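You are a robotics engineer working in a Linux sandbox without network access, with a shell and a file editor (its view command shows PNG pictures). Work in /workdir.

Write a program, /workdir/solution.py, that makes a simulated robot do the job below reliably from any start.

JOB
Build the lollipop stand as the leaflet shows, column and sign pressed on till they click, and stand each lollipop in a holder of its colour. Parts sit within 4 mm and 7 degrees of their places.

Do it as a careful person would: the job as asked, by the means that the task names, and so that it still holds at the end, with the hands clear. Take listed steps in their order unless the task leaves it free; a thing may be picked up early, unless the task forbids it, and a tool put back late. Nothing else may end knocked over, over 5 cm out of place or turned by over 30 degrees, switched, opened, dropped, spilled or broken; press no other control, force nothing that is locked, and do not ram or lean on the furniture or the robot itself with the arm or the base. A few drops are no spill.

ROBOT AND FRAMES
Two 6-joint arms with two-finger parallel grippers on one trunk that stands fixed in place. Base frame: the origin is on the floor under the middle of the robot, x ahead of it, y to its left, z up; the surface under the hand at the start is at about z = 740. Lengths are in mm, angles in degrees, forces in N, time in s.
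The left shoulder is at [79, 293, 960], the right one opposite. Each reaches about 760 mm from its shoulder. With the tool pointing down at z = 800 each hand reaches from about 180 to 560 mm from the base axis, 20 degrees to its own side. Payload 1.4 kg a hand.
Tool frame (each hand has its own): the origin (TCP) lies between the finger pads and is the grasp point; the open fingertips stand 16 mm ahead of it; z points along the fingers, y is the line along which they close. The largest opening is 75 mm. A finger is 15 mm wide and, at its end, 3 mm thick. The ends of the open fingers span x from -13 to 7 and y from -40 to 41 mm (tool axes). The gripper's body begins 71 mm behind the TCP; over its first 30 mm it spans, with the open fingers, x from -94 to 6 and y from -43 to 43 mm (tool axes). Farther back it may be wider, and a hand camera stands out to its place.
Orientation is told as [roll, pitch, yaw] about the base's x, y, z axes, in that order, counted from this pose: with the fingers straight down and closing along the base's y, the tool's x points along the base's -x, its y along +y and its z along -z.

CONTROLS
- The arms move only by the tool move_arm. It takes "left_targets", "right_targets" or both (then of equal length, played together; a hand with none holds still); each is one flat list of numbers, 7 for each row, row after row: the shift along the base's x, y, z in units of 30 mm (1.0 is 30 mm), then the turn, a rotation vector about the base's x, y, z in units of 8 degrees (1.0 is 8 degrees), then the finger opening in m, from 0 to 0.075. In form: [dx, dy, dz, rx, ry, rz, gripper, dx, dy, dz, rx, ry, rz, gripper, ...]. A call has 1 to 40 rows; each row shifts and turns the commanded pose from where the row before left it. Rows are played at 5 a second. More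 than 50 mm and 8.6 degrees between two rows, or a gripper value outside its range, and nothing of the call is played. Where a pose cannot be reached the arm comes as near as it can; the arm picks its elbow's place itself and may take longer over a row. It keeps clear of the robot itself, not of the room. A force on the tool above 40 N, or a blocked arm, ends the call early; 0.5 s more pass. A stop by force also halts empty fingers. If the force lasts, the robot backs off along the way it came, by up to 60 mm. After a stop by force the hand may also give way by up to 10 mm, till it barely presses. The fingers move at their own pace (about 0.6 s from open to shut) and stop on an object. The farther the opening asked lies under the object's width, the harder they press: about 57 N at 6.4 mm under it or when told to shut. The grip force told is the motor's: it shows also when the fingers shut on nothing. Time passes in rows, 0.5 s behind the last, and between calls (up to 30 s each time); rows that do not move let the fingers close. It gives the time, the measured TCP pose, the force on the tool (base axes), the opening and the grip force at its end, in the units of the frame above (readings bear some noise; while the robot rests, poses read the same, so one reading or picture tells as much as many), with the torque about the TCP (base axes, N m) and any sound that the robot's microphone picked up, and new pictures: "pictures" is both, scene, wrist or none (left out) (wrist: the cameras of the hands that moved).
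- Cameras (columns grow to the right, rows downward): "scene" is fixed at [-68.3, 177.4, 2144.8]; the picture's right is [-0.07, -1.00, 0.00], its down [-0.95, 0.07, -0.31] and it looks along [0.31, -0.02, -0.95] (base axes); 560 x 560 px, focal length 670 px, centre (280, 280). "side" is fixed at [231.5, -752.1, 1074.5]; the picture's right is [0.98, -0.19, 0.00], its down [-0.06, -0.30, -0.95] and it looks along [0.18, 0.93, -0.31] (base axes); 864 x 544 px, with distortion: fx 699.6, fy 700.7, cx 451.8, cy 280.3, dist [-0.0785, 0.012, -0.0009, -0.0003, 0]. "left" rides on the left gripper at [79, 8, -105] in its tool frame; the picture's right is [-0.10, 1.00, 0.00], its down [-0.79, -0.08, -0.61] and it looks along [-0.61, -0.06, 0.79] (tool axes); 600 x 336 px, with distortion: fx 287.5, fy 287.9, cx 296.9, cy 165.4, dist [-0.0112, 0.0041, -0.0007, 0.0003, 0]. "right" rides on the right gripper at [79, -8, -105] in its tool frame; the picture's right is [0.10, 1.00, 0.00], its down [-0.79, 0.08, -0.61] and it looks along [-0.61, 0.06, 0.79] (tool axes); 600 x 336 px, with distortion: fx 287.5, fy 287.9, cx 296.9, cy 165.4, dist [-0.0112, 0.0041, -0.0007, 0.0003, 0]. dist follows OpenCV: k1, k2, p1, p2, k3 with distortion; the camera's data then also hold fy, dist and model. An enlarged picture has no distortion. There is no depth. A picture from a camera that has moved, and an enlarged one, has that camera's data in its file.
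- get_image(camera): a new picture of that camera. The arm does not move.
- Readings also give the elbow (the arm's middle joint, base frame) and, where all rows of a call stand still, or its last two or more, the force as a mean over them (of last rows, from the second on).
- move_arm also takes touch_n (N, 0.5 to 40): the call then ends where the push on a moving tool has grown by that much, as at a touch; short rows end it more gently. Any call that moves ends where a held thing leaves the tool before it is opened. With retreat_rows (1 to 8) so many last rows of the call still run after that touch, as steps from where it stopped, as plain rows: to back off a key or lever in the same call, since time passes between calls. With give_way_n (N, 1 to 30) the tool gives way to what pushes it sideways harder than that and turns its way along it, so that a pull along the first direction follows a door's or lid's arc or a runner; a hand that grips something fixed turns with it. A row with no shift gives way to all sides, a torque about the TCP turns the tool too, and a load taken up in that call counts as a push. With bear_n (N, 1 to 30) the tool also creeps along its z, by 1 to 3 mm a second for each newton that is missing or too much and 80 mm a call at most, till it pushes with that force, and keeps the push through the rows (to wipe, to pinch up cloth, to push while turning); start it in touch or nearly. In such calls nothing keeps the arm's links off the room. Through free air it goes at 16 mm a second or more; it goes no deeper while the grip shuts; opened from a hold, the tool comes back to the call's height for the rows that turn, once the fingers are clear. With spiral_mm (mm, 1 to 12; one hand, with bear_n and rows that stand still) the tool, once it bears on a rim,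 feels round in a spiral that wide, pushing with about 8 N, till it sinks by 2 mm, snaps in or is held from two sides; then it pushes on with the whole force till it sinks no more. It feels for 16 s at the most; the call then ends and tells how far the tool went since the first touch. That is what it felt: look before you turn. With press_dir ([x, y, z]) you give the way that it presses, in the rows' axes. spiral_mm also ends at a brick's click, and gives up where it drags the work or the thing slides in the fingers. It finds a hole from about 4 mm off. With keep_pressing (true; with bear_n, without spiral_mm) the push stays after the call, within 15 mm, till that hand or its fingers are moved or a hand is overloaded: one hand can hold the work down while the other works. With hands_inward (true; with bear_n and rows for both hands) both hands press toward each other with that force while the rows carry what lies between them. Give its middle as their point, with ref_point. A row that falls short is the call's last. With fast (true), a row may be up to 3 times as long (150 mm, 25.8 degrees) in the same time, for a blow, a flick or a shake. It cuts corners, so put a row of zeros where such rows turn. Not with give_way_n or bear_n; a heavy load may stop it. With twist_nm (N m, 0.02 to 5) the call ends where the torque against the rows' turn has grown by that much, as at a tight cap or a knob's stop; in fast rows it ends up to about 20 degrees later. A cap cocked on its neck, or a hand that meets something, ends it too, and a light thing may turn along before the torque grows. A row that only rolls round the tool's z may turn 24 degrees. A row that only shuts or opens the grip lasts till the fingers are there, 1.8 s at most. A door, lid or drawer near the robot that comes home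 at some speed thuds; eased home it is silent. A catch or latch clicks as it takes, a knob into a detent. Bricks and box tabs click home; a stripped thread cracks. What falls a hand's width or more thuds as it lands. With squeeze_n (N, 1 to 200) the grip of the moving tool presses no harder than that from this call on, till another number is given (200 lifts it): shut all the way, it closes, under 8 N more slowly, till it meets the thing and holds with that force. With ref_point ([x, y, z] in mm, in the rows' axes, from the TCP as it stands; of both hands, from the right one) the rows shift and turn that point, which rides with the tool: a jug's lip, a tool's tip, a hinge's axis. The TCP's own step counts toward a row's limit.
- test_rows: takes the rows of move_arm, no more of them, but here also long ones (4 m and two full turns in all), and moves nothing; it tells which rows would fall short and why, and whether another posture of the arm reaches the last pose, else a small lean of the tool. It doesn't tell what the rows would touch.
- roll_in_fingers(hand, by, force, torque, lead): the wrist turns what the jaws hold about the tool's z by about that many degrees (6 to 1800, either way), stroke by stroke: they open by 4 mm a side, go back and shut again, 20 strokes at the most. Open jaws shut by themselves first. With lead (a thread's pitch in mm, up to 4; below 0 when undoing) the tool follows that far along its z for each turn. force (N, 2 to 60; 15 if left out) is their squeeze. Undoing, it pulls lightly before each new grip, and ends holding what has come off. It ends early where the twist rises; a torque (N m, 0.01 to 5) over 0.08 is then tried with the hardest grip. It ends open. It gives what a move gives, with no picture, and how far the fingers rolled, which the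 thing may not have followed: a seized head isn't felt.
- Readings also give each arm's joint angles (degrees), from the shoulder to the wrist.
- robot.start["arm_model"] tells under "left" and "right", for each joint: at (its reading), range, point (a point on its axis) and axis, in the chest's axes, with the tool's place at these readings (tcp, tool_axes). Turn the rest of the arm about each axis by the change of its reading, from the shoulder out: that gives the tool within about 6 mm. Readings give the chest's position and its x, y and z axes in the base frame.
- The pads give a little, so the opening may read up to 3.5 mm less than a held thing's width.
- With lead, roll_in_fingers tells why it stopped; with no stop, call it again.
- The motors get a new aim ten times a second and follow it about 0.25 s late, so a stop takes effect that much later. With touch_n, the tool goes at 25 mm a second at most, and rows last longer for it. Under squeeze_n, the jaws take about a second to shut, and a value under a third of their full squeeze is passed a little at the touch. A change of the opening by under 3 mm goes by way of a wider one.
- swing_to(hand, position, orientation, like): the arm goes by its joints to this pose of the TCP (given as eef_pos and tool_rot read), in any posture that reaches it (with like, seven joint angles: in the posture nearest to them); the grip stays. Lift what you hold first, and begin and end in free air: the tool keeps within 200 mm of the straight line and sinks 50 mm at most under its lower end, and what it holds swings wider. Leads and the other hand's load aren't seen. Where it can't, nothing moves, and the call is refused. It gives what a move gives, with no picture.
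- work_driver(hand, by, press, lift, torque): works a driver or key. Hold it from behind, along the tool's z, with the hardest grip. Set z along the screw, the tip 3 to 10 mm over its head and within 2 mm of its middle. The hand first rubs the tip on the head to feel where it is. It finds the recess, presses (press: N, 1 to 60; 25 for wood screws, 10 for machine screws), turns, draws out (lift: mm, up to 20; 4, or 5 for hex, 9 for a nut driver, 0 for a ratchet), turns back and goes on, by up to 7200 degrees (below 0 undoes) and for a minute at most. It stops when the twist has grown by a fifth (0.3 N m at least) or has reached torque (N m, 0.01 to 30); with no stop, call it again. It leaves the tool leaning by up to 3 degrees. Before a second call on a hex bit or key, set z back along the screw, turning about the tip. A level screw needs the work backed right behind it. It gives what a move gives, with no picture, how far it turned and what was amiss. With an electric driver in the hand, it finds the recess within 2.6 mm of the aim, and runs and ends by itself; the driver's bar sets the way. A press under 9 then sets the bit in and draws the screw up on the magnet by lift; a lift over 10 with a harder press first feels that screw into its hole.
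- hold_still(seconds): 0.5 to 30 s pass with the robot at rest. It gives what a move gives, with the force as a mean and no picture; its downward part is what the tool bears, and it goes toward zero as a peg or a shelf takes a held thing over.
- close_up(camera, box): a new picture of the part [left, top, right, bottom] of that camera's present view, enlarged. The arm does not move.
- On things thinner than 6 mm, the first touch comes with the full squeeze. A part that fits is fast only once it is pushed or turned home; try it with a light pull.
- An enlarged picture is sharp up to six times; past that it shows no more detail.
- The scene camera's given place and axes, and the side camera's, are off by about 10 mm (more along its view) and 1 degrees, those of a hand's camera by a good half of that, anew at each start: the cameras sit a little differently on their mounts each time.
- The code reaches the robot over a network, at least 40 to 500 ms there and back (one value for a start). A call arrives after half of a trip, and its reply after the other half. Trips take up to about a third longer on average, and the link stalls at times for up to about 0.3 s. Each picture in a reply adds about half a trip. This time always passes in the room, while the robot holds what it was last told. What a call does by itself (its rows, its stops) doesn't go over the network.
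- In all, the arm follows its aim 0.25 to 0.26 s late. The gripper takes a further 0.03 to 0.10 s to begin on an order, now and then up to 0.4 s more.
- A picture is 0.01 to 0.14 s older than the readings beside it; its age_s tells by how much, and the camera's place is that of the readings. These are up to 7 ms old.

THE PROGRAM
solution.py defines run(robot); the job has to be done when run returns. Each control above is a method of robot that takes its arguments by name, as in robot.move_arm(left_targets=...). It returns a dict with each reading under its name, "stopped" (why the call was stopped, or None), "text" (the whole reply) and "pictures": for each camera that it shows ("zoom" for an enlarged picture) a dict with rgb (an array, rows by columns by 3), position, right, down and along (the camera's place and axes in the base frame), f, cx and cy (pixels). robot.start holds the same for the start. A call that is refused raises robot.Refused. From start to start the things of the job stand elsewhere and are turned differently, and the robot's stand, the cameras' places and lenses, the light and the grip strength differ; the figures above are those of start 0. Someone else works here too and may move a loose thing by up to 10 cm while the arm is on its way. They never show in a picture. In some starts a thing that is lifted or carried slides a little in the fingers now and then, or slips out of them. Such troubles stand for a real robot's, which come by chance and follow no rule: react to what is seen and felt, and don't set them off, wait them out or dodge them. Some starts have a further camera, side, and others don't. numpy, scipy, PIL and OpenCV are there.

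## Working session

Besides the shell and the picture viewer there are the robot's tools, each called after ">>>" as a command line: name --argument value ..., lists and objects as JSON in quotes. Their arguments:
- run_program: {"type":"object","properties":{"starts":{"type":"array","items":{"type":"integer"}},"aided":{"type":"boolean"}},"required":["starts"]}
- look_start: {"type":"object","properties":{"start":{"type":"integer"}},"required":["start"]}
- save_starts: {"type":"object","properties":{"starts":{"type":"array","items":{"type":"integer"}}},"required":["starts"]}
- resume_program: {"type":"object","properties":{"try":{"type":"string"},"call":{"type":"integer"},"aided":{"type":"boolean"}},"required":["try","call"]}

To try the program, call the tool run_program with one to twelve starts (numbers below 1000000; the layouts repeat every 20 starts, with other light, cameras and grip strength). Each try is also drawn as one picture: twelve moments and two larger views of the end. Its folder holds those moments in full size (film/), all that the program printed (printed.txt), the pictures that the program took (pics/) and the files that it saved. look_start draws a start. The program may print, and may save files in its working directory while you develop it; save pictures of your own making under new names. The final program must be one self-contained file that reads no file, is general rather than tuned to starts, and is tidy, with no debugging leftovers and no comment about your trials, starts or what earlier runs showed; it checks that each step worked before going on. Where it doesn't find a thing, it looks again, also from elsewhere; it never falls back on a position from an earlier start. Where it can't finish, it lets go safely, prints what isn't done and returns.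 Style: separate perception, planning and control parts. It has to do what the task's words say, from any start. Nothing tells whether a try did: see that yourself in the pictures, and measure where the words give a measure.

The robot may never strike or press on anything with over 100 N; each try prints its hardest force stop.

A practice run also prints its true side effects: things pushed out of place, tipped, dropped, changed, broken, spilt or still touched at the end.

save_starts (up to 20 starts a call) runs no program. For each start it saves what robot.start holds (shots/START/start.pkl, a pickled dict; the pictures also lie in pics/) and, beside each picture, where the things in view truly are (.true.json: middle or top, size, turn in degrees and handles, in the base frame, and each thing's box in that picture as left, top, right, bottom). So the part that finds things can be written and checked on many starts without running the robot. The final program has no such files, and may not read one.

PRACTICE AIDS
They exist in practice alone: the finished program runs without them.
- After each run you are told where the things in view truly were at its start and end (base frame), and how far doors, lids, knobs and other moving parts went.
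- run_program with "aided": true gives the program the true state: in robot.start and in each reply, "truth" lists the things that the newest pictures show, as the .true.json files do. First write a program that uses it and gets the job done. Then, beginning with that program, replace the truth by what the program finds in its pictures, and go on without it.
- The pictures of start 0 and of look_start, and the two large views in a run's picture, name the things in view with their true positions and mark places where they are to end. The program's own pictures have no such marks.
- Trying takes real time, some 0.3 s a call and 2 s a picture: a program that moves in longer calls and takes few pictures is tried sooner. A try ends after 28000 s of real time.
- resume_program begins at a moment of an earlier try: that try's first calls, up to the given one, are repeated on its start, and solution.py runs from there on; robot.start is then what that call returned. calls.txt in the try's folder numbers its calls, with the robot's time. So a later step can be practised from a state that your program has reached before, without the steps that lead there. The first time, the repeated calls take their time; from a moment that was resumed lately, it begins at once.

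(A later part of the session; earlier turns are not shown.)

>>> run_program --starts '[21,22,24,25,29,30,34,37]' --aided true

```text
start 21: the program ran to its end; ended at 1239 s after 600 calls; force stops 0; side effects: none; picture: runs/016_start21/film.png
truly, at the start (base frame, mm): large stand tier middle [525.0, 375.0, 752.0], turned 28.0 degrees; small stand tier middle [594.0, 146.0, 752.0], turned 9.0 degrees; cherry lollipop middle [319.0, -173.0, 748.0], turned -94.0 degrees; apple lollipop middle [264.0, 147.0, 748.0], turned -131.0 degrees; cherry lollipop middle [337.0, 474.0, 748.0], turned -81.0 degrees; apple lollipop middle [303.0, 548.0, 748.0], turned -123.0 degrees; cherry lollipop middle [257.0, 27.0, 748.0], turned -95.0 degrees; apple lollipop middle [291.0, 420.0, 748.0], turned -87.0 degrees; cherry lollipop middle [289.0, -255.0, 748.0], turned -88.0 degrees; apple lollipop middle [307.0, -353.0, 748.0], turned -58.0 degrees; grape lollipop middle [273.0, -111.0, 748.0], turned -86.0 degrees; grape lollipop middle [270.0, 238.0, 748.0], turned -103.0 degrees; grape lollipop middle [388.0, -40.0, 748.0], turned -104.0 degrees; grape lollipop middle [342.0, 351.0, 748.0], turned -104.0 degrees; stand column middle [432.0, 533.0, 806.0], turned 159.0 degrees; stand sign middle [429.0, -324.0, 802.0], turned -76.0 degrees
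truly, at the end (base frame, mm): large stand tier middle [435.0, 120.0, 768.0], turned -1.0 degrees; small stand tier middle [435.0, 120.0, 882.0], turned 90.0 degrees; cherry lollipop middle [361.0, 123.0, 808.0], turned -21.0 degrees; apple lollipop middle [486.0, 169.0, 808.0], turned -61.0 degrees; cherry lollipop middle [505.0, 119.0, 808.0], turned -121.0 degrees; apple lollipop middle [482.0, 66.0, 808.0], turned -105.0 degrees; cherry lollipop middle [434.0, 190.0, 808.0], turned -91.0 degrees; apple lollipop middle [383.0, 169.0, 808.0], turned -131.0 degrees; cherry lollipop middle [433.0, 47.0, 808.0], turned -51.0 degrees; apple lollipop middle [380.0, 70.0, 808.0], turned -40.0 degrees; grape lollipop middle [404.0, 147.0, 922.0], turned -102.0 degrees; grape lollipop middle [465.0, 89.0, 922.0], turned -102.0 degrees; grape lollipop middle [460.0, 149.0, 922.0], turned -102.0 degrees; grape lollipop middle [403.0, 91.0, 922.0], turned -140.0 degrees; stand column middle [435.0, 120.0, 846.0], turned 90.0 degrees; stand sign middle [435.0, 120.0, 956.0], turned 0.0 degrees
remaining 0 setbacks [(522, 'the left arm does not get to its pose')] real 1285

start 22: the program ran to its end; ended at 1572 s after 724 calls; force stops 0; side effects: w pop sign is still touched; picture: runs/016_start22/film.png
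truly, at the start (base frame, mm): large stand tier middle [517.0, 324.0, 752.0], turned -89.0 degrees; small stand tier middle [682.0, -147.0, 752.0], turned 74.0 degrees; cherry lollipop middle [401.0, -192.0, 748.0], turned -89.0 degrees; apple lollipop middle [337.0, 178.0, 748.0], turned -122.0 degrees; cherry lollipop middle [345.0, 489.0, 748.0], turned -87.0 degrees; apple lollipop middle [474.0, 445.0, 748.0], turned -82.0 degrees; cherry lollipop middle [484.0, -91.0, 748.0], turned -111.0 degrees; apple lollipop middle [355.0, 419.0, 748.0], turned -91.0 degrees; cherry lollipop middle [303.0, -247.0, 748.0], turned -88.0 degrees; apple lollipop middle [478.0, -316.0, 748.0], turned -95.0 degrees; grape lollipop middle [370.0, -123.0, 748.0], turned -119.0 degrees; grape lollipop middle [315.0, 283.0, 748.0], turned -49.0 degrees; grape lollipop middle [365.0, -32.0, 748.0], turned -125.0 degrees; grape lollipop middle [366.0, 363.0, 748.0], turned -81.0 degrees; stand column middle [526.0, 528.0, 806.0], turned 146.0 degrees; stand sign middle [544.0, -195.0, 802.0], turned 112.0 degrees
truly, at the end (base frame, mm): large stand tier middle [485.0, 120.0, 768.0], turned -90.0 degrees; small stand tier middle [485.0, 120.0, 882.0], turned 179.0 degrees; cherry lollipop middle [412.0, 124.0, 808.0], turned 128.0 degrees; apple lollipop middle [537.0, 175.0, 808.0], turned -152.0 degrees; cherry lollipop middle [485.0, 197.0, 808.0], turned -106.0 degrees; apple lollipop middle [434.0, 175.0, 808.0], turned -132.0 degrees; cherry lollipop middle [555.0, 121.0, 808.0], turned -121.0 degrees; apple lollipop middle [539.0, 71.0, 808.0], turned -112.0 degrees; cherry lollipop middle [482.0, 45.0, 808.0], turned -61.0 degrees; apple lollipop middle [430.0, 67.0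, 808.0], turned -42.0 degrees; grape lollipop middle [457.0, 92.0, 922.0], turned -93.0 degrees; grape lollipop middle [509.0, 90.0, 922.0], turned -105.0 degrees; grape lollipop middle [512.0, 151.0, 922.0], turned -114.0 degrees; grape lollipop middle [454.0, 151.0, 922.0], turned -122.0 degrees; stand column middle [485.0, 120.0, 846.0], turned 90.0 degrees; stand sign middle [485.0, 120.0, 981.0], turned 177.0 degrees
remaining 1 setbacks [(199, 'the left arm stopped in row 21 (right hand): the h'), (213, 'the red is not where it was'), (716, 'the sign does not go onto its post'), (718, 'there is no clear way for the arm'), (719, 'there is no clear way for the arm'), (720, 'there is no clear way for the arm'), (721, 'there is no clear way for the arm')] real 1600

start 24: the program ran to its end; ended at 763 s after 408 calls; force stops 0; side effects: none; picture: runs/016_start24/film.png
truly, at the start (base frame, mm): large stand tier middle [424.0, 280.0, 752.0], turned -101.0 degrees; small stand tier middle [429.0, -172.0, 752.0], turned 60.0 degrees; cherry lollipop middle [229.0, -231.0, 748.0], turned -88.0 degrees; apple lollipop middle [214.0, 152.0, 748.0], turned -122.0 degrees; cherry lollipop middle [239.0, 423.0, 748.0], turned -98.0 degrees; apple lollipop middle [387.0, 440.0, 748.0], turned -96.0 degrees; cherry lollipop middle [217.0, -32.0, 748.0], turned -59.0 degrees; apple lollipop middle [215.0, 367.0, 748.0], turned -97.0 degrees; cherry lollipop middle [308.0, -285.0, 748.0], turned -99.0 degrees; apple lollipop middle [252.0, -401.0, 748.0], turned -100.0 degrees; grape lollipop middle [217.0, -182.0, 748.0], turned -84.0 degrees; grape lollipop middle [244.0, 253.0, 748.0], turned -73.0 degrees; grape lollipop middle [378.0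, -45.0, 748.0], turned -95.0 degrees; grape lollipop middle [240.0, 313.0, 748.0], turned -90.0 degrees; stand column middle [510.0, 473.0, 806.0], turned -110.0 degrees; stand sign middle [432.0, -323.0, 802.0], turned -147.0 degrees
truly, at the end (base frame, mm): large stand tier middle [385.0, 70.0, 768.0], turned -91.0 degrees; small stand tier middle [429.0, -172.0, 752.0], turned 60.0 degrees; cherry lollipop middle [385.0, -5.0, 808.0], turned 0.0 degrees; apple lollipop middle [214.0, 152.0, 748.0], turned -122.0 degrees; cherry lollipop middle [455.0, 68.0, 808.0], turned -162.0 degrees; apple lollipop middle [387.0, 440.0, 748.0], turned -96.0 degrees; cherry lollipop middle [217.0, -32.0, 748.0], turned -59.0 degrees; apple lollipop middle [215.0, 367.0, 748.0], turned -97.0 degrees; cherry lollipop middle [311.0, 68.0, 808.0], turned -11.0 degrees; apple lollipop middle [252.0, -401.0, 748.0], turned -100.0 degrees; grape lollipop middle [217.0, -182.0, 748.0], turned -84.0 degrees; grape lollipop middle [244.0, 253.0, 748.0], turned -73.0 degrees; grape lollipop middle [378.0, -45.0, 748.0], turned -95.0 degrees; grape lollipop middle [240.0, 313.0, 748.0], turned -90.0 degrees; stand column middle [385.0, 70.0, 846.0], turned -91.0 degrees; stand sign middle [432.0, -323.0, 802.0], turned -147.0 degrees
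remaining 11 setbacks [(101, 'the left arm does not get to its pose'), (119, 'the left arm does not get to its pose'), (167, 'the left arm does not get to its pose'), (185, 'the left arm does not get to its pose'), (206, 'the right arm does not get to its pose'), (267, 'the right arm does not get to its pose'), (283, 'the left arm does not get to its pose'), (335, 'the right arm does not get to its pose'), (352, 'the right arm does not get to its pose'), (370, 'the right arm does not get to its pose'), (388, 'the right arm does not get to its pose'), (405, 'the right arm does not get to its pose')] real 846

start 25: the program ran to its end; ended at 1117 s after 559 calls; force stops 0; side effects: none; picture: runs/016_start25/film.png
truly, at the start (base frame, mm): large stand tier middle [536.0, 246.0, 752.0], turned -88.0 degrees; small stand tier middle [518.0, -182.0, 752.0], turned -6.0 degrees; cherry lollipop middle [313.0, -273.0, 748.0], turned -86.0 degrees; apple lollipop middle [356.0, 148.0, 748.0], turned -97.0 degrees; cherry lollipop middle [399.0, 371.0, 748.0], turned -92.0 degrees; apple lollipop middle [367.0, 449.0, 748.0], turned -95.0 degrees; cherry lollipop middle [330.0, 2.0, 748.0], turned -101.0 degrees; apple lollipop middle [349.0, 312.0, 748.0], turned -90.0 degrees; cherry lollipop middle [446.0, -305.0, 748.0], turned -92.0 degrees; apple lollipop middle [346.0, -381.0, 748.0], turned -75.0 degrees; grape lollipop middle [369.0, -208.0, 748.0], turned -94.0 degrees; grape lollipop middle [334.0, 212.0, 748.0], turned -84.0 degrees; grape lollipop middle [356.0, -161.0, 748.0], turned -91.0 degrees; grape lollipop middle [341.0, 265.0, 748.0], turned -91.0 degrees; stand column middle [541.0, 405.0, 806.0], turned -30.0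 degrees; stand sign middle [523.0, -452.0, 802.0], turned 114.0 degrees
truly, at the end (base frame, mm): large stand tier middle [485.0, 20.0, 768.0], turned -90.0 degrees; small stand tier middle [485.0, 20.0, 882.0], turned -1.0 degrees; cherry lollipop middle [412.0, 24.0, 808.0], turned -21.0 degrees; apple lollipop middle [533.0, 71.0, 808.0], turned -131.0 degrees; cherry lollipop middle [482.0, 91.0, 808.0], turned -111.0 degrees; apple lollipop middle [430.0, 72.0, 808.0], turned -131.0 degrees; cherry lollipop middle [555.0, 22.0, 808.0], turned -160.0 degrees; apple lollipop middle [431.0, -31.0, 808.0], turned -131.0 degrees; cherry lollipop middle [481.0, -54.0, 808.0], turned -80.0 degrees; apple lollipop middle [539.0, -32.0, 808.0], turned -50.0 degrees; grape lollipop middle [515.0, -6.0, 922.0], turned -60.0 degrees; grape lollipop middle [511.0, 50.0, 922.0], turned -131.0 degrees; grape lollipop middle [453.0, -8.0, 922.0], turned -71.0 degrees; grape lollipop middle [454.0, 50.0, 922.0], turned -121.0 degrees; stand column middle [485.0, 20.0, 846.0], turned -1.0 degrees; stand sign middle [485.0, 20.0, 956.0], turned 180.0 degrees
remaining 0 setbacks [] real 1171

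start 29: the program ran to its end; ended at 858 s after 382 calls; force stops 0; side effects: w pop small is still touched; picture: runs/016_start29/film.png
truly, at the start (base frame, mm): large stand tier middle [516.0, 543.0, 752.0], turned 116.0 degrees; small stand tier middle [230.0, 134.0, 752.0], turned -5.0 degrees; cherry lollipop middle [383.0, -82.0, 748.0], turned -76.0 degrees; apple lollipop middle [275.0, 242.0, 748.0], turned -71.0 degrees; cherry lollipop middle [312.0, 477.0, 748.0], turned -79.0 degrees; apple lollipop middle [331.0, 564.0, 748.0], turned -79.0 degrees; cherry lollipop middle [221.0, 10.0, 748.0], turned -103.0 degrees; apple lollipop middle [260.0, 419.0, 748.0], turned -99.0 degrees; cherry lollipop middle [389.0, -211.0, 748.0], turned -57.0 degrees; apple lollipop middle [259.0, -234.0, 748.0], turned -90.0 degrees; grape lollipop middle [269.0, -109.0, 748.0], turned -96.0 degrees; grape lollipop middle [360.0, 319.0, 748.0], turned -67.0 degrees; grape lollipop middle [380.0, 8.0, 748.0], turned -96.0 degrees; grape lollipop middle [224.0, 321.0, 748.0], turned -103.0 degrees; stand column middle [234.0, 626.0, 806.0], turned -150.0 degrees; stand sign middle [529.0, -236.0, 802.0], turned 151.0 degrees
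truly, at the end (base frame, mm): large stand tier middle [385.0, 120.0, 768.0], turned 90.0 degrees; small stand tier middle [232.0, 133.0, 794.0], turned -5.0 degrees; cherry lollipop middle [315.0, 118.0, 808.0], turned -21.0 degrees; apple lollipop middle [435.0, 66.0, 808.0], turned -101.0 degrees; cherry lollipop middle [382.0, 195.0, 808.0], turned -109.0 degrees; apple lollipop middle [436.0, 172.0, 808.0], turned -130.0 degrees; cherry lollipop middle [455.0, 121.0, 808.0], turned -109.0 degrees; apple lollipop middle [332.0, 173.0, 808.0], turned -131.0 degrees; cherry lollipop middle [386.0, 46.0, 808.0], turned -69.0 degrees; apple lollipop middle [334.0, 66.0, 808.0], turned -50.0 degrees; grape lollipop middle [269.0, -109.0, 748.0], turned -96.0 degrees; grape lollipop middle [360.0, 319.0, 748.0], turned -67.0 degrees; grape lollipop middle [380.0, 8.0, 748.0], turned -96.0 degrees; grape lollipop middle [224.0, 321.0, 748.0], turned -103.0 degrees; stand column middle [385.0, 120.0, 846.0], turned 180.0 degrees; stand sign middle [529.0, -236.0, 802.0], turned 151.0 degrees
remaining 6 setbacks [(375, 'there is no clear way for the arm'), (376, 'there is no clear way for the arm'), (377, 'there is no clear way for the arm'), (378, 'there is no clear way for the arm'), (379, 'there is no clear way for the arm')] real 953

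start 30: the program ran to its end; ended at 1385 s after 594 calls; force stops 0; side effects: none; picture: runs/016_start30/film.png
truly, at the start (base frame, mm): large stand tier middle [497.0, 353.0, 752.0], turned -100.0 degrees; small stand tier middle [476.0, -47.0, 752.0], turned -17.0 degrees; cherry lollipop middle [357.0, -183.0, 748.0], turned -84.0 degrees; apple lollipop middle [271.0, 149.0, 748.0], turned -95.0 degrees; cherry lollipop middle [332.0, 488.0, 748.0], turned -87.0 degrees; apple lollipop middle [279.0, 559.0, 748.0], turned -82.0 degrees; cherry lollipop middle [272.0, 7.0, 748.0], turned -78.0 degrees; apple lollipop middle [277.0, 428.0, 748.0], turned -86.0 degrees; cherry lollipop middle [317.0, -251.0, 748.0], turned -97.0 degrees; apple lollipop middle [384.0, -340.0, 748.0], turned -64.0 degrees; grape lollipop middle [322.0, -111.0, 748.0], turned -85.0 degrees; grape lollipop middle [270.0, 252.0, 748.0], turned -82.0 degrees; grape lollipop middle [343.0, -53.0, 748.0], turned -98.0 degrees; grape lollipop middle [306.0, 375.0, 748.0], turned -100.0 degrees; stand column middle [600.0, 520.0, 806.0], turned 101.0 degrees; stand sign middle [525.0, -285.0, 802.0], turned -167.0 degrees
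truly, at the end (base frame, mm): large stand tier middle [435.0, 120.0, 768.0], turned -90.0 degrees; small stand tier middle [435.0, 121.0, 882.0], turned -1.0 degrees; cherry lollipop middle [435.0, 46.0, 808.0], turned 0.0 degrees; apple lollipop middle [487.0, 174.0, 808.0], turned -130.0 degrees; cherry lollipop middle [434.0, 196.0, 808.0], turned -100.0 degrees; apple lollipop middle [487.0, 70.0, 808.0], turned -159.0 degrees; cherry lollipop middle [507.0, 123.0, 808.0], turned -110.0 degrees; apple lollipop middle [384.0, 175.0, 808.0], turned -118.0 degrees; cherry lollipop middle [363.0, 117.0, 808.0], turned -20.0 degrees; apple lollipop middle [384.0, 67.0, 808.0], turned 10.0 degrees; grape lollipop middle [405.0, 152.0, 922.0], turned -99.0 degrees; grape lollipop middle [463.0, 95.0, 922.0], turned -100.0 degrees; grape lollipop middle [465.0, 146.0, 922.0], turned -111.0 degrees; grape lollipop middle [408.0, 95.0, 922.0], turned -128.0 degrees; stand column middle [435.0, 120.0, 846.0], turned 90.0 degrees; stand sign middle [435.0, 120.0, 956.0], turned -91.0 degrees
remaining 0 setbacks [] real 1363

start 34: the program ran to its end; ended at 646 s after 303 calls; force stops 0; side effects: none; picture: runs/016_start34/film.png
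truly, at the start (base frame, mm): large stand tier middle [531.0, 287.0, 752.0], turned -88.0 degrees; small stand tier middle [584.0, -90.0, 752.0], turned 17.0 degrees; cherry lollipop middle [387.0, -223.0, 748.0], turned -80.0 degrees; apple lollipop middle [316.0, 170.0, 748.0], turned -122.0 degrees; cherry lollipop middle [339.0, 430.0, 748.0], turned -104.0 degrees; apple lollipop middle [378.0, 527.0, 748.0], turned -119.0 degrees; cherry lollipop middle [430.0, -45.0, 748.0], turned -82.0 degrees; apple lollipop middle [350.0, 365.0, 748.0], turned -95.0 degrees; cherry lollipop middle [304.0, -307.0, 748.0], turned -93.0 degrees; apple lollipop middle [425.0, -378.0, 748.0], turned -125.0 degrees; grape lollipop middle [348.0, -163.0, 748.0], turned -86.0 degrees; grape lollipop middle [380.0, 261.0, 748.0], turned -89.0 degrees; grape lollipop middle [310.0, -10.0, 748.0], turned -66.0 degrees; grape lollipop middle [369.0, 307.0, 748.0], turned -90.0 degrees; stand column middle [446.0, 450.0, 806.0], turned 85.0 degrees; stand sign middle [466.0, -147.0, 802.0], turned -21.0 degrees
truly, at the end (base frame, mm): large stand tier middle [485.0, 70.0, 768.0], turned -90.0 degrees; small stand tier middle [584.0, -90.0, 752.0], turned 17.0 degrees; cherry lollipop middle [387.0, -223.0, 748.0], turned -80.0 degrees; apple lollipop middle [316.0, 170.0, 748.0], turned -122.0 degrees; cherry lollipop middle [555.0, 68.0, 808.0], turned -112.0 degrees; apple lollipop middle [378.0, 527.0, 748.0], turned -119.0 degrees; cherry lollipop middle [487.0, 140.0, 808.0], turned -92.0 degrees; apple lollipop middle [350.0, 365.0, 748.0], turned -95.0 degrees; cherry lollipop middle [304.0, -307.0, 748.0], turned -93.0 degrees; apple lollipop middle [425.0, -378.0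, 748.0], turned -125.0 degrees; grape lollipop middle [348.0, -163.0, 748.0], turned -86.0 degrees; grape lollipop middle [380.0, 261.0, 748.0], turned -89.0 degrees; grape lollipop middle [310.0, -10.0, 748.0], turned -66.0 degrees; grape lollipop middle [369.0, 307.0, 748.0], turned -90.0 degrees; stand column middle [485.0, 70.0, 846.0], turned 90.0 degrees; stand sign middle [466.0, -147.0, 802.0], turned -21.0 degrees
remaining 12 setbacks [(153, 'the red is not where it was'), (166, 'the red is not where it was'), (179, 'the red is not where it was'), (190, 'the red is not where it was'), (231, 'the red is not where it was'), (242, 'the red is not where it was'), (254, 'the red is not where it was'), (287, 'the red is not where it was'), (300, 'the red is not where it was')] real 725

start 37: the program ran to its end; ended at 1568 s after 781 calls; force stops 0; side effects: none; picture: runs/016_start37/film.png
truly, at the start (base frame, mm): large stand tier middle [521.0, 272.0, 752.0], turned 13.0 degrees; small stand tier middle [462.0, -233.0, 752.0], turned 30.0 degrees; cherry lollipop middle [301.0, -285.0, 748.0], turned -81.0 degrees; apple lollipop middle [290.0, 81.0, 748.0], turned -74.0 degrees; cherry lollipop middle [290.0, 386.0, 748.0], turned -90.0 degrees; apple lollipop middle [277.0, 465.0, 748.0], turned -79.0 degrees; cherry lollipop middle [374.0, -91.0, 748.0], turned -95.0 degrees; apple lollipop middle [318.0, 340.0, 748.0], turned -90.0 degrees; cherry lollipop middle [346.0, -354.0, 748.0], turned -95.0 degrees; apple lollipop middle [434.0, -453.0, 748.0], turned -107.0 degrees; grape lollipop middle [289.0, -219.0, 748.0], turned -102.0 degrees; grape lollipop middle [320.0, 195.0, 748.0], turned -105.0 degrees; grape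 lollipop middle [257.0, -149.0, 748.0], turned -82.0 degrees; grape lollipop middle [339.0, 279.0, 748.0], turned -72.0 degrees; stand column middle [392.0, 499.0, 806.0], turned -115.0 degrees; stand sign middle [252.0, -28.0, 802.0], turned -40.0 degrees
truly, at the end (base frame, mm): large stand tier middle [435.0, 20.0, 768.0], turned -1.0 degrees; small stand tier middle [435.0, 20.0, 882.0], turned -2.0 degrees; cherry lollipop middle [359.0, 20.0, 808.0], turned -20.0 degrees; apple lollipop middle [380.0, 73.0, 808.0], turned -131.0 degrees; cherry lollipop middle [436.0, 90.0, 808.0], turned -41.0 degrees; apple lollipop middle [484.0, 71.0, 808.0], turned -132.0 degrees; cherry lollipop middle [504.0, 20.0, 808.0], turned -171.0 degrees; apple lollipop middle [379.0, -30.0, 808.0], turned -131.0 degrees; cherry lollipop middle [433.0, -50.0, 808.0], turned -162.0 degrees; apple lollipop middle [484.0, -30.0, 808.0], turned -50.0 degrees; grape lollipop middle [460.0, -8.0, 922.0], turned -71.0 degrees; grape lollipop middle [405.0, 49.0, 922.0], turned -121.0 degrees; grape lollipop middle [403.0, -6.0, 922.0], turned -61.0 degrees; grape lollipop middle [464.0, 45.0, 922.0], turned -121.0 degrees; stand column middle [435.0, 20.0, 846.0], turned 179.0 degrees; stand sign middle [435.0, 20.0, 956.0], turned 0.0 degrees
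remaining 0 setbacks [(179, 'the red lollipop does not go into its holder'), (231, 'the red is not where it was'), (242, 'the red is not where it was'), (294, 'the right arm does not get to its pose'), (316, 'the right arm does not get to its pose'), (408, 'the green is not where it was')] real 1601
```

```bash
cd /workdir; ls; ls runs | head -50; wc -l dev/parts/*.py
```

```text
dev
pics
runs
shots
solution.py
start0
view
002_start0
003_start0
004_start0
005_start0
006_start0
007_start0
008_start0
008_start19
008_start6
009_start0
010_start0
011_start0
012_start0
013_start0
013_start6
014_start0
014_start19
014_start3
014_start6
015_start0
015_start12
015_start13
015_start19
015_start3
015_start7
016_start21
016_start22
016_start24
016_start25
016_start29
016_start30
016_start34
016_start37
   428 dev/parts/10_geometry.py
   510 dev/parts/20_perception.py
   101 dev/parts/25_calibration.py
   334 dev/parts/28_world.py
   464 dev/parts/30_planning.py
   193 dev/parts/40_control.py
   424 dev/parts/50_job.py
  2454 total
```

```bash
cd /workdir; cat dev/parts/40_control.py
```

```text
# ======================================================================================
# Control
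# ======================================================================================

def told_pose(reading, side):
    turned = Rotation.from_euler("xyz", reading[f"{side}_tool_rot"], degrees=True).as_matrix()
    return pose(turned @ TOOL_DOWN[:3, :3], reading[f"{side}_eef_pos"])


def paced(kinematics, start, end, stride):
    """Postures, one for each row, that ease from start to end at stride mm a row or less."""
    tools = kinematics.forward(np.linspace(start, end, 9))
    travel = np.linalg.norm(np.diff(tools[:, :3, 3], axis=0), axis=1).max() * 8
    turning = np.linalg.norm(rotation_vector(tools[1:, :3, :3] @ inverse(tools)[:-1, :3, :3]), axis=1).max() * 8
    count = int(max(travel / stride, turning / 7.5, np.abs(end - start).max() / 9.0)) + 3
    speeds = np.minimum(np.minimum(np.arange(count), np.arange(count)[::-1]) + 1, 3)
    return start + (np.cumsum(speeds) / speeds.sum())[:, None] * (end - start)


class Arm:
    """Moves one arm to true poses, making up for its calibration and its soft joints.

    FRICTION is how many degrees a joint trails its command; STIFFNESS is in N m per radian.
    """

    FRICTION = np.array([0.23, 0.67, 0.45, 0.31, 0.38, 0.27])
    STIFFNESS = np.array([80, 80, 80, 10, 10, 10.0])

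    def __init__(self, robot, side, calibration):
        self.robot, self.side, self.calibration = robot, side, calibration
        self.kinematics = ARMS[side]
        self.reading = robot.start
        self.command = self.read_pose = told_pose(robot.start, side)
        self.command_known = True
        self.opening = 75.0
        self.load = self.width = self.partner = None
        self.sounds = []

    def _note(self, reading):
        for arm in (self, self.partner):
            arm.reading, arm.read_pose = reading, told_pose(reading, arm.side)
        self.sounds += reading.get("heard", "").replace(",", " ").split()

    @property
    def read_joints(self):
        return self.kinematics.solve(self.read_pose)[0]

    @property
    def joints(self):
        read = self.read_joints
        return read + self.calibration.joint_errors(self.side, read)

    @property
    def pose(self):
        return self.kinematics.forward(self.joints)

    @property
    def gap(self):
        return self.reading[f"{self.side}_opening"]

    @property
    def body(self):
        return Body(self.side, self.gap, self.load)

    def _sag(self, postures):
        """How many degrees the load's weight bends each joint."""
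        masses = [(5, apply(self.kinematics.TOOL, self.load.middle), HANDLING[self.load.kind].mass)] if self.load else []
        return np.degrees(self.kinematics.gravity_torques(postures, masses) / self.STIFFNESS)

    def _leads(self):
        """How far each joint's command is ahead of it, apart from what bears the load."""
        return self.kinematics.solve(self.command)[0] + self._sag(self.read_joints) - self.read_joints

    def _play(self, commands, **options):
        """Send commanded poses as rows."""
        rows = []
        for command in commands:
            step = np.r_[(command[:3, 3] - self.command[:3, 3]) / 30,
                         rotation_vector(command[:3, :3] @ self.command[:3, :3].T) / 8]
            count = int(max(np.linalg.norm(step[:3]) / 1.6, np.linalg.norm(step[3:]) / 1.06)) + 1
            rows += [[*(step / count).tolist(), self.opening / 1000]] * count
            self.command = command
        for first in range(0, len(rows), 40):
            self._note(self.robot.move_arm(**{f"{self.side}_targets": sum(rows[first:first + 40], [])}, **options))
            stopped = self.reading["stopped"]
            if stopped:
                self.command, self.command_known = self.read_pose, False
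                raise Setback(f"the {self.side} arm {stopped}")

    def _command_joints(self, postures):
        """Send read joint angles as rows; beyond a joint's range the robot would lose part of a row."""
        self._play(self.kinematics.forward(np.clip(postures, self.kinematics.LOW + 0.3, self.kinematics.HIGH - 0.3)))

    def _reset_command(self):
        """A stop leaves the commanded pose unknown; in free air it can be set anew."""
        place = {"position": self.reading[f"{self.side}_eef_pos"], "orientation": self.reading[f"{self.side}_tool_rot"]}
        self.command, self.command_known = told_pose(self.reading, self.side), True
        self._note(self.robot.swing_to(hand=self.side, like=self.reading[f"{self.side}_joint angles"], **place))

    def _track(self, postures):
        """Go through postures, with each joint's command ahead by what its friction takes."""
        before, leads = self.read_joints, np.clip(self._leads(), -self.FRICTION, self.FRICTION)
        commands = []
        for goal in self.calibration.read_joints(self.side, np.asarray(postures)):
            leads = np.clip(leads + 8 * (goal - before), -self.FRICTION, self.FRICTION)
            commands.append(goal + leads)
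            before = goal
        self._command_joints(commands - self._sag(np.array(commands)))

    def follow(self, waypoints):
        """Go through waypoints (joint angles), slowing down at each."""
        points, stride = [self.joints, *waypoints], 30 if self.load else 42
        self._track(np.vstack([paced(self.kinematics, a, b, stride) for a, b in zip(points, points[1:])]))
        if not self.command_known or np.abs(self._leads()).max() > 1.8:
            trace_log("!reset", self._leads())
            self._reset_command()
            self._track(paced(self.kinematics, self.joints, points[-1], 10))

    def sweep(self, poses):
        """Go through tool poses, one in each row."""
        postures, room = self.kinematics.solve(np.asarray(poses))
        if room.min() < -1.5:
            raise Setback(f"a pose is out of the {self.side} arm's reach")
        self._track(postures)

    def slide(self, goal, stride=10.0):
        """Go straight to a tool pose."""
        start = self.pose
        change = difference(start, goal)
        count = int(max(np.linalg.norm(change[:3]) / stride, np.linalg.norm(change[3:]) / 5)) + 1
        self.sweep([nudged(start, change * share) for share in np.arange(1, count + 1) / count])

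    def miss(self, goal, point=(0, 0, 0)):
        """How far a point of the tool is from where it would be at the goal."""
        return apply(self.pose, point) - apply(goal, point)

    def _levers(self, point):
        """How far a point of the tool moves, in mm per radian of each joint; and the joints' axes."""
        axes, pivots = self.kinematics.joint_lines(self.joints)
        return np.cross(axes, apply(self.pose, point) - pivots), axes

    def _nudge(self, goal, point):
        """A small step that brings a point of the tool to its place, with the joints that stick least."""
        levers, axes = self._levers(point)
        slopes = np.vstack([np.radians(levers.T) / 0.3, axes.T / 0.4, np.diag(8 * self.FRICTION)])
        wanted = np.r_[-self.miss(goal, point) / 0.3, rotation_vector(goal[:3, :3] @ self.pose[:3, :3].T) / 0.4]
        step = np.linalg.lstsq(slopes, np.pad(wanted, (0, 6)), rcond=None)[0]
        slack = np.maximum(self.FRICTION - np.sign(step) * self._leads(), 0)
        step = 0.8 * step + 0.7 * slack * np.clip(step / 0.08, -1, 1)
        self._command_joints([self.kinematics.solve(self.command)[0] + step])

    def settle(self, goal, tolerance, point=(0, 0, 0)):
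        """Go to a pose and correct till a point of the tool is within tolerance of its place."""
        misses = []
        if np.linalg.norm(self.miss(goal, point)) > 5 or np.linalg.norm(difference(self.pose, goal)[3:]) > 1.5:
            self.slide(goal, 6)
        for tries in range(16):
            miss = np.linalg.norm(self.miss(goal, point) * (1, 1, 0.7))
            misses.append(miss)
            if miss < tolerance + 0.25 * max(tries - 6, 0):
                trace_log("!settle", np.array(misses))
                return
            if miss > 12 or np.abs(self._leads()).max() > 2.5:
                break
            self._nudge(goal, point)
        trace_log("!settle", np.array(misses), self._leads())
        raise Setback(f"the {self.side} arm does not get to its pose")

    def press(self, force, point):
        """Push straight down at a point of the tool, which has to be in touch; 0 takes all load off.

        A stop only ends the push.
        """
        torques = self._levers(point)[0] @ (-force * UP) / 1000
        start = self.kinematics.solve(self.command)[0]
        end = self.read_joints + np.degrees(torques / self.STIFFNESS)
        count = int(np.abs(end - start).max() / 2) + 1
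        with suppress(Setback):
            self._command_joints(np.linspace(start, end, count + 1)[1:])

    def clicked(self):
        """Whether a part was heard to click home, and not to come off again since."""
        return [sound for sound in self.sounds if sound in ("snap", "click", "pop")][-1:] in (["snap"], ["click"])

    def set_fingers(self, opening, squeeze=None):
        if squeeze or opening != self.opening:
            self.opening = opening
            self._play([self.command], **({"squeeze_n": squeeze} if squeeze else {}))

    def holds(self):
        return self.opening == 0 and abs(self.gap - self.width + 0.8) < 3.5
```

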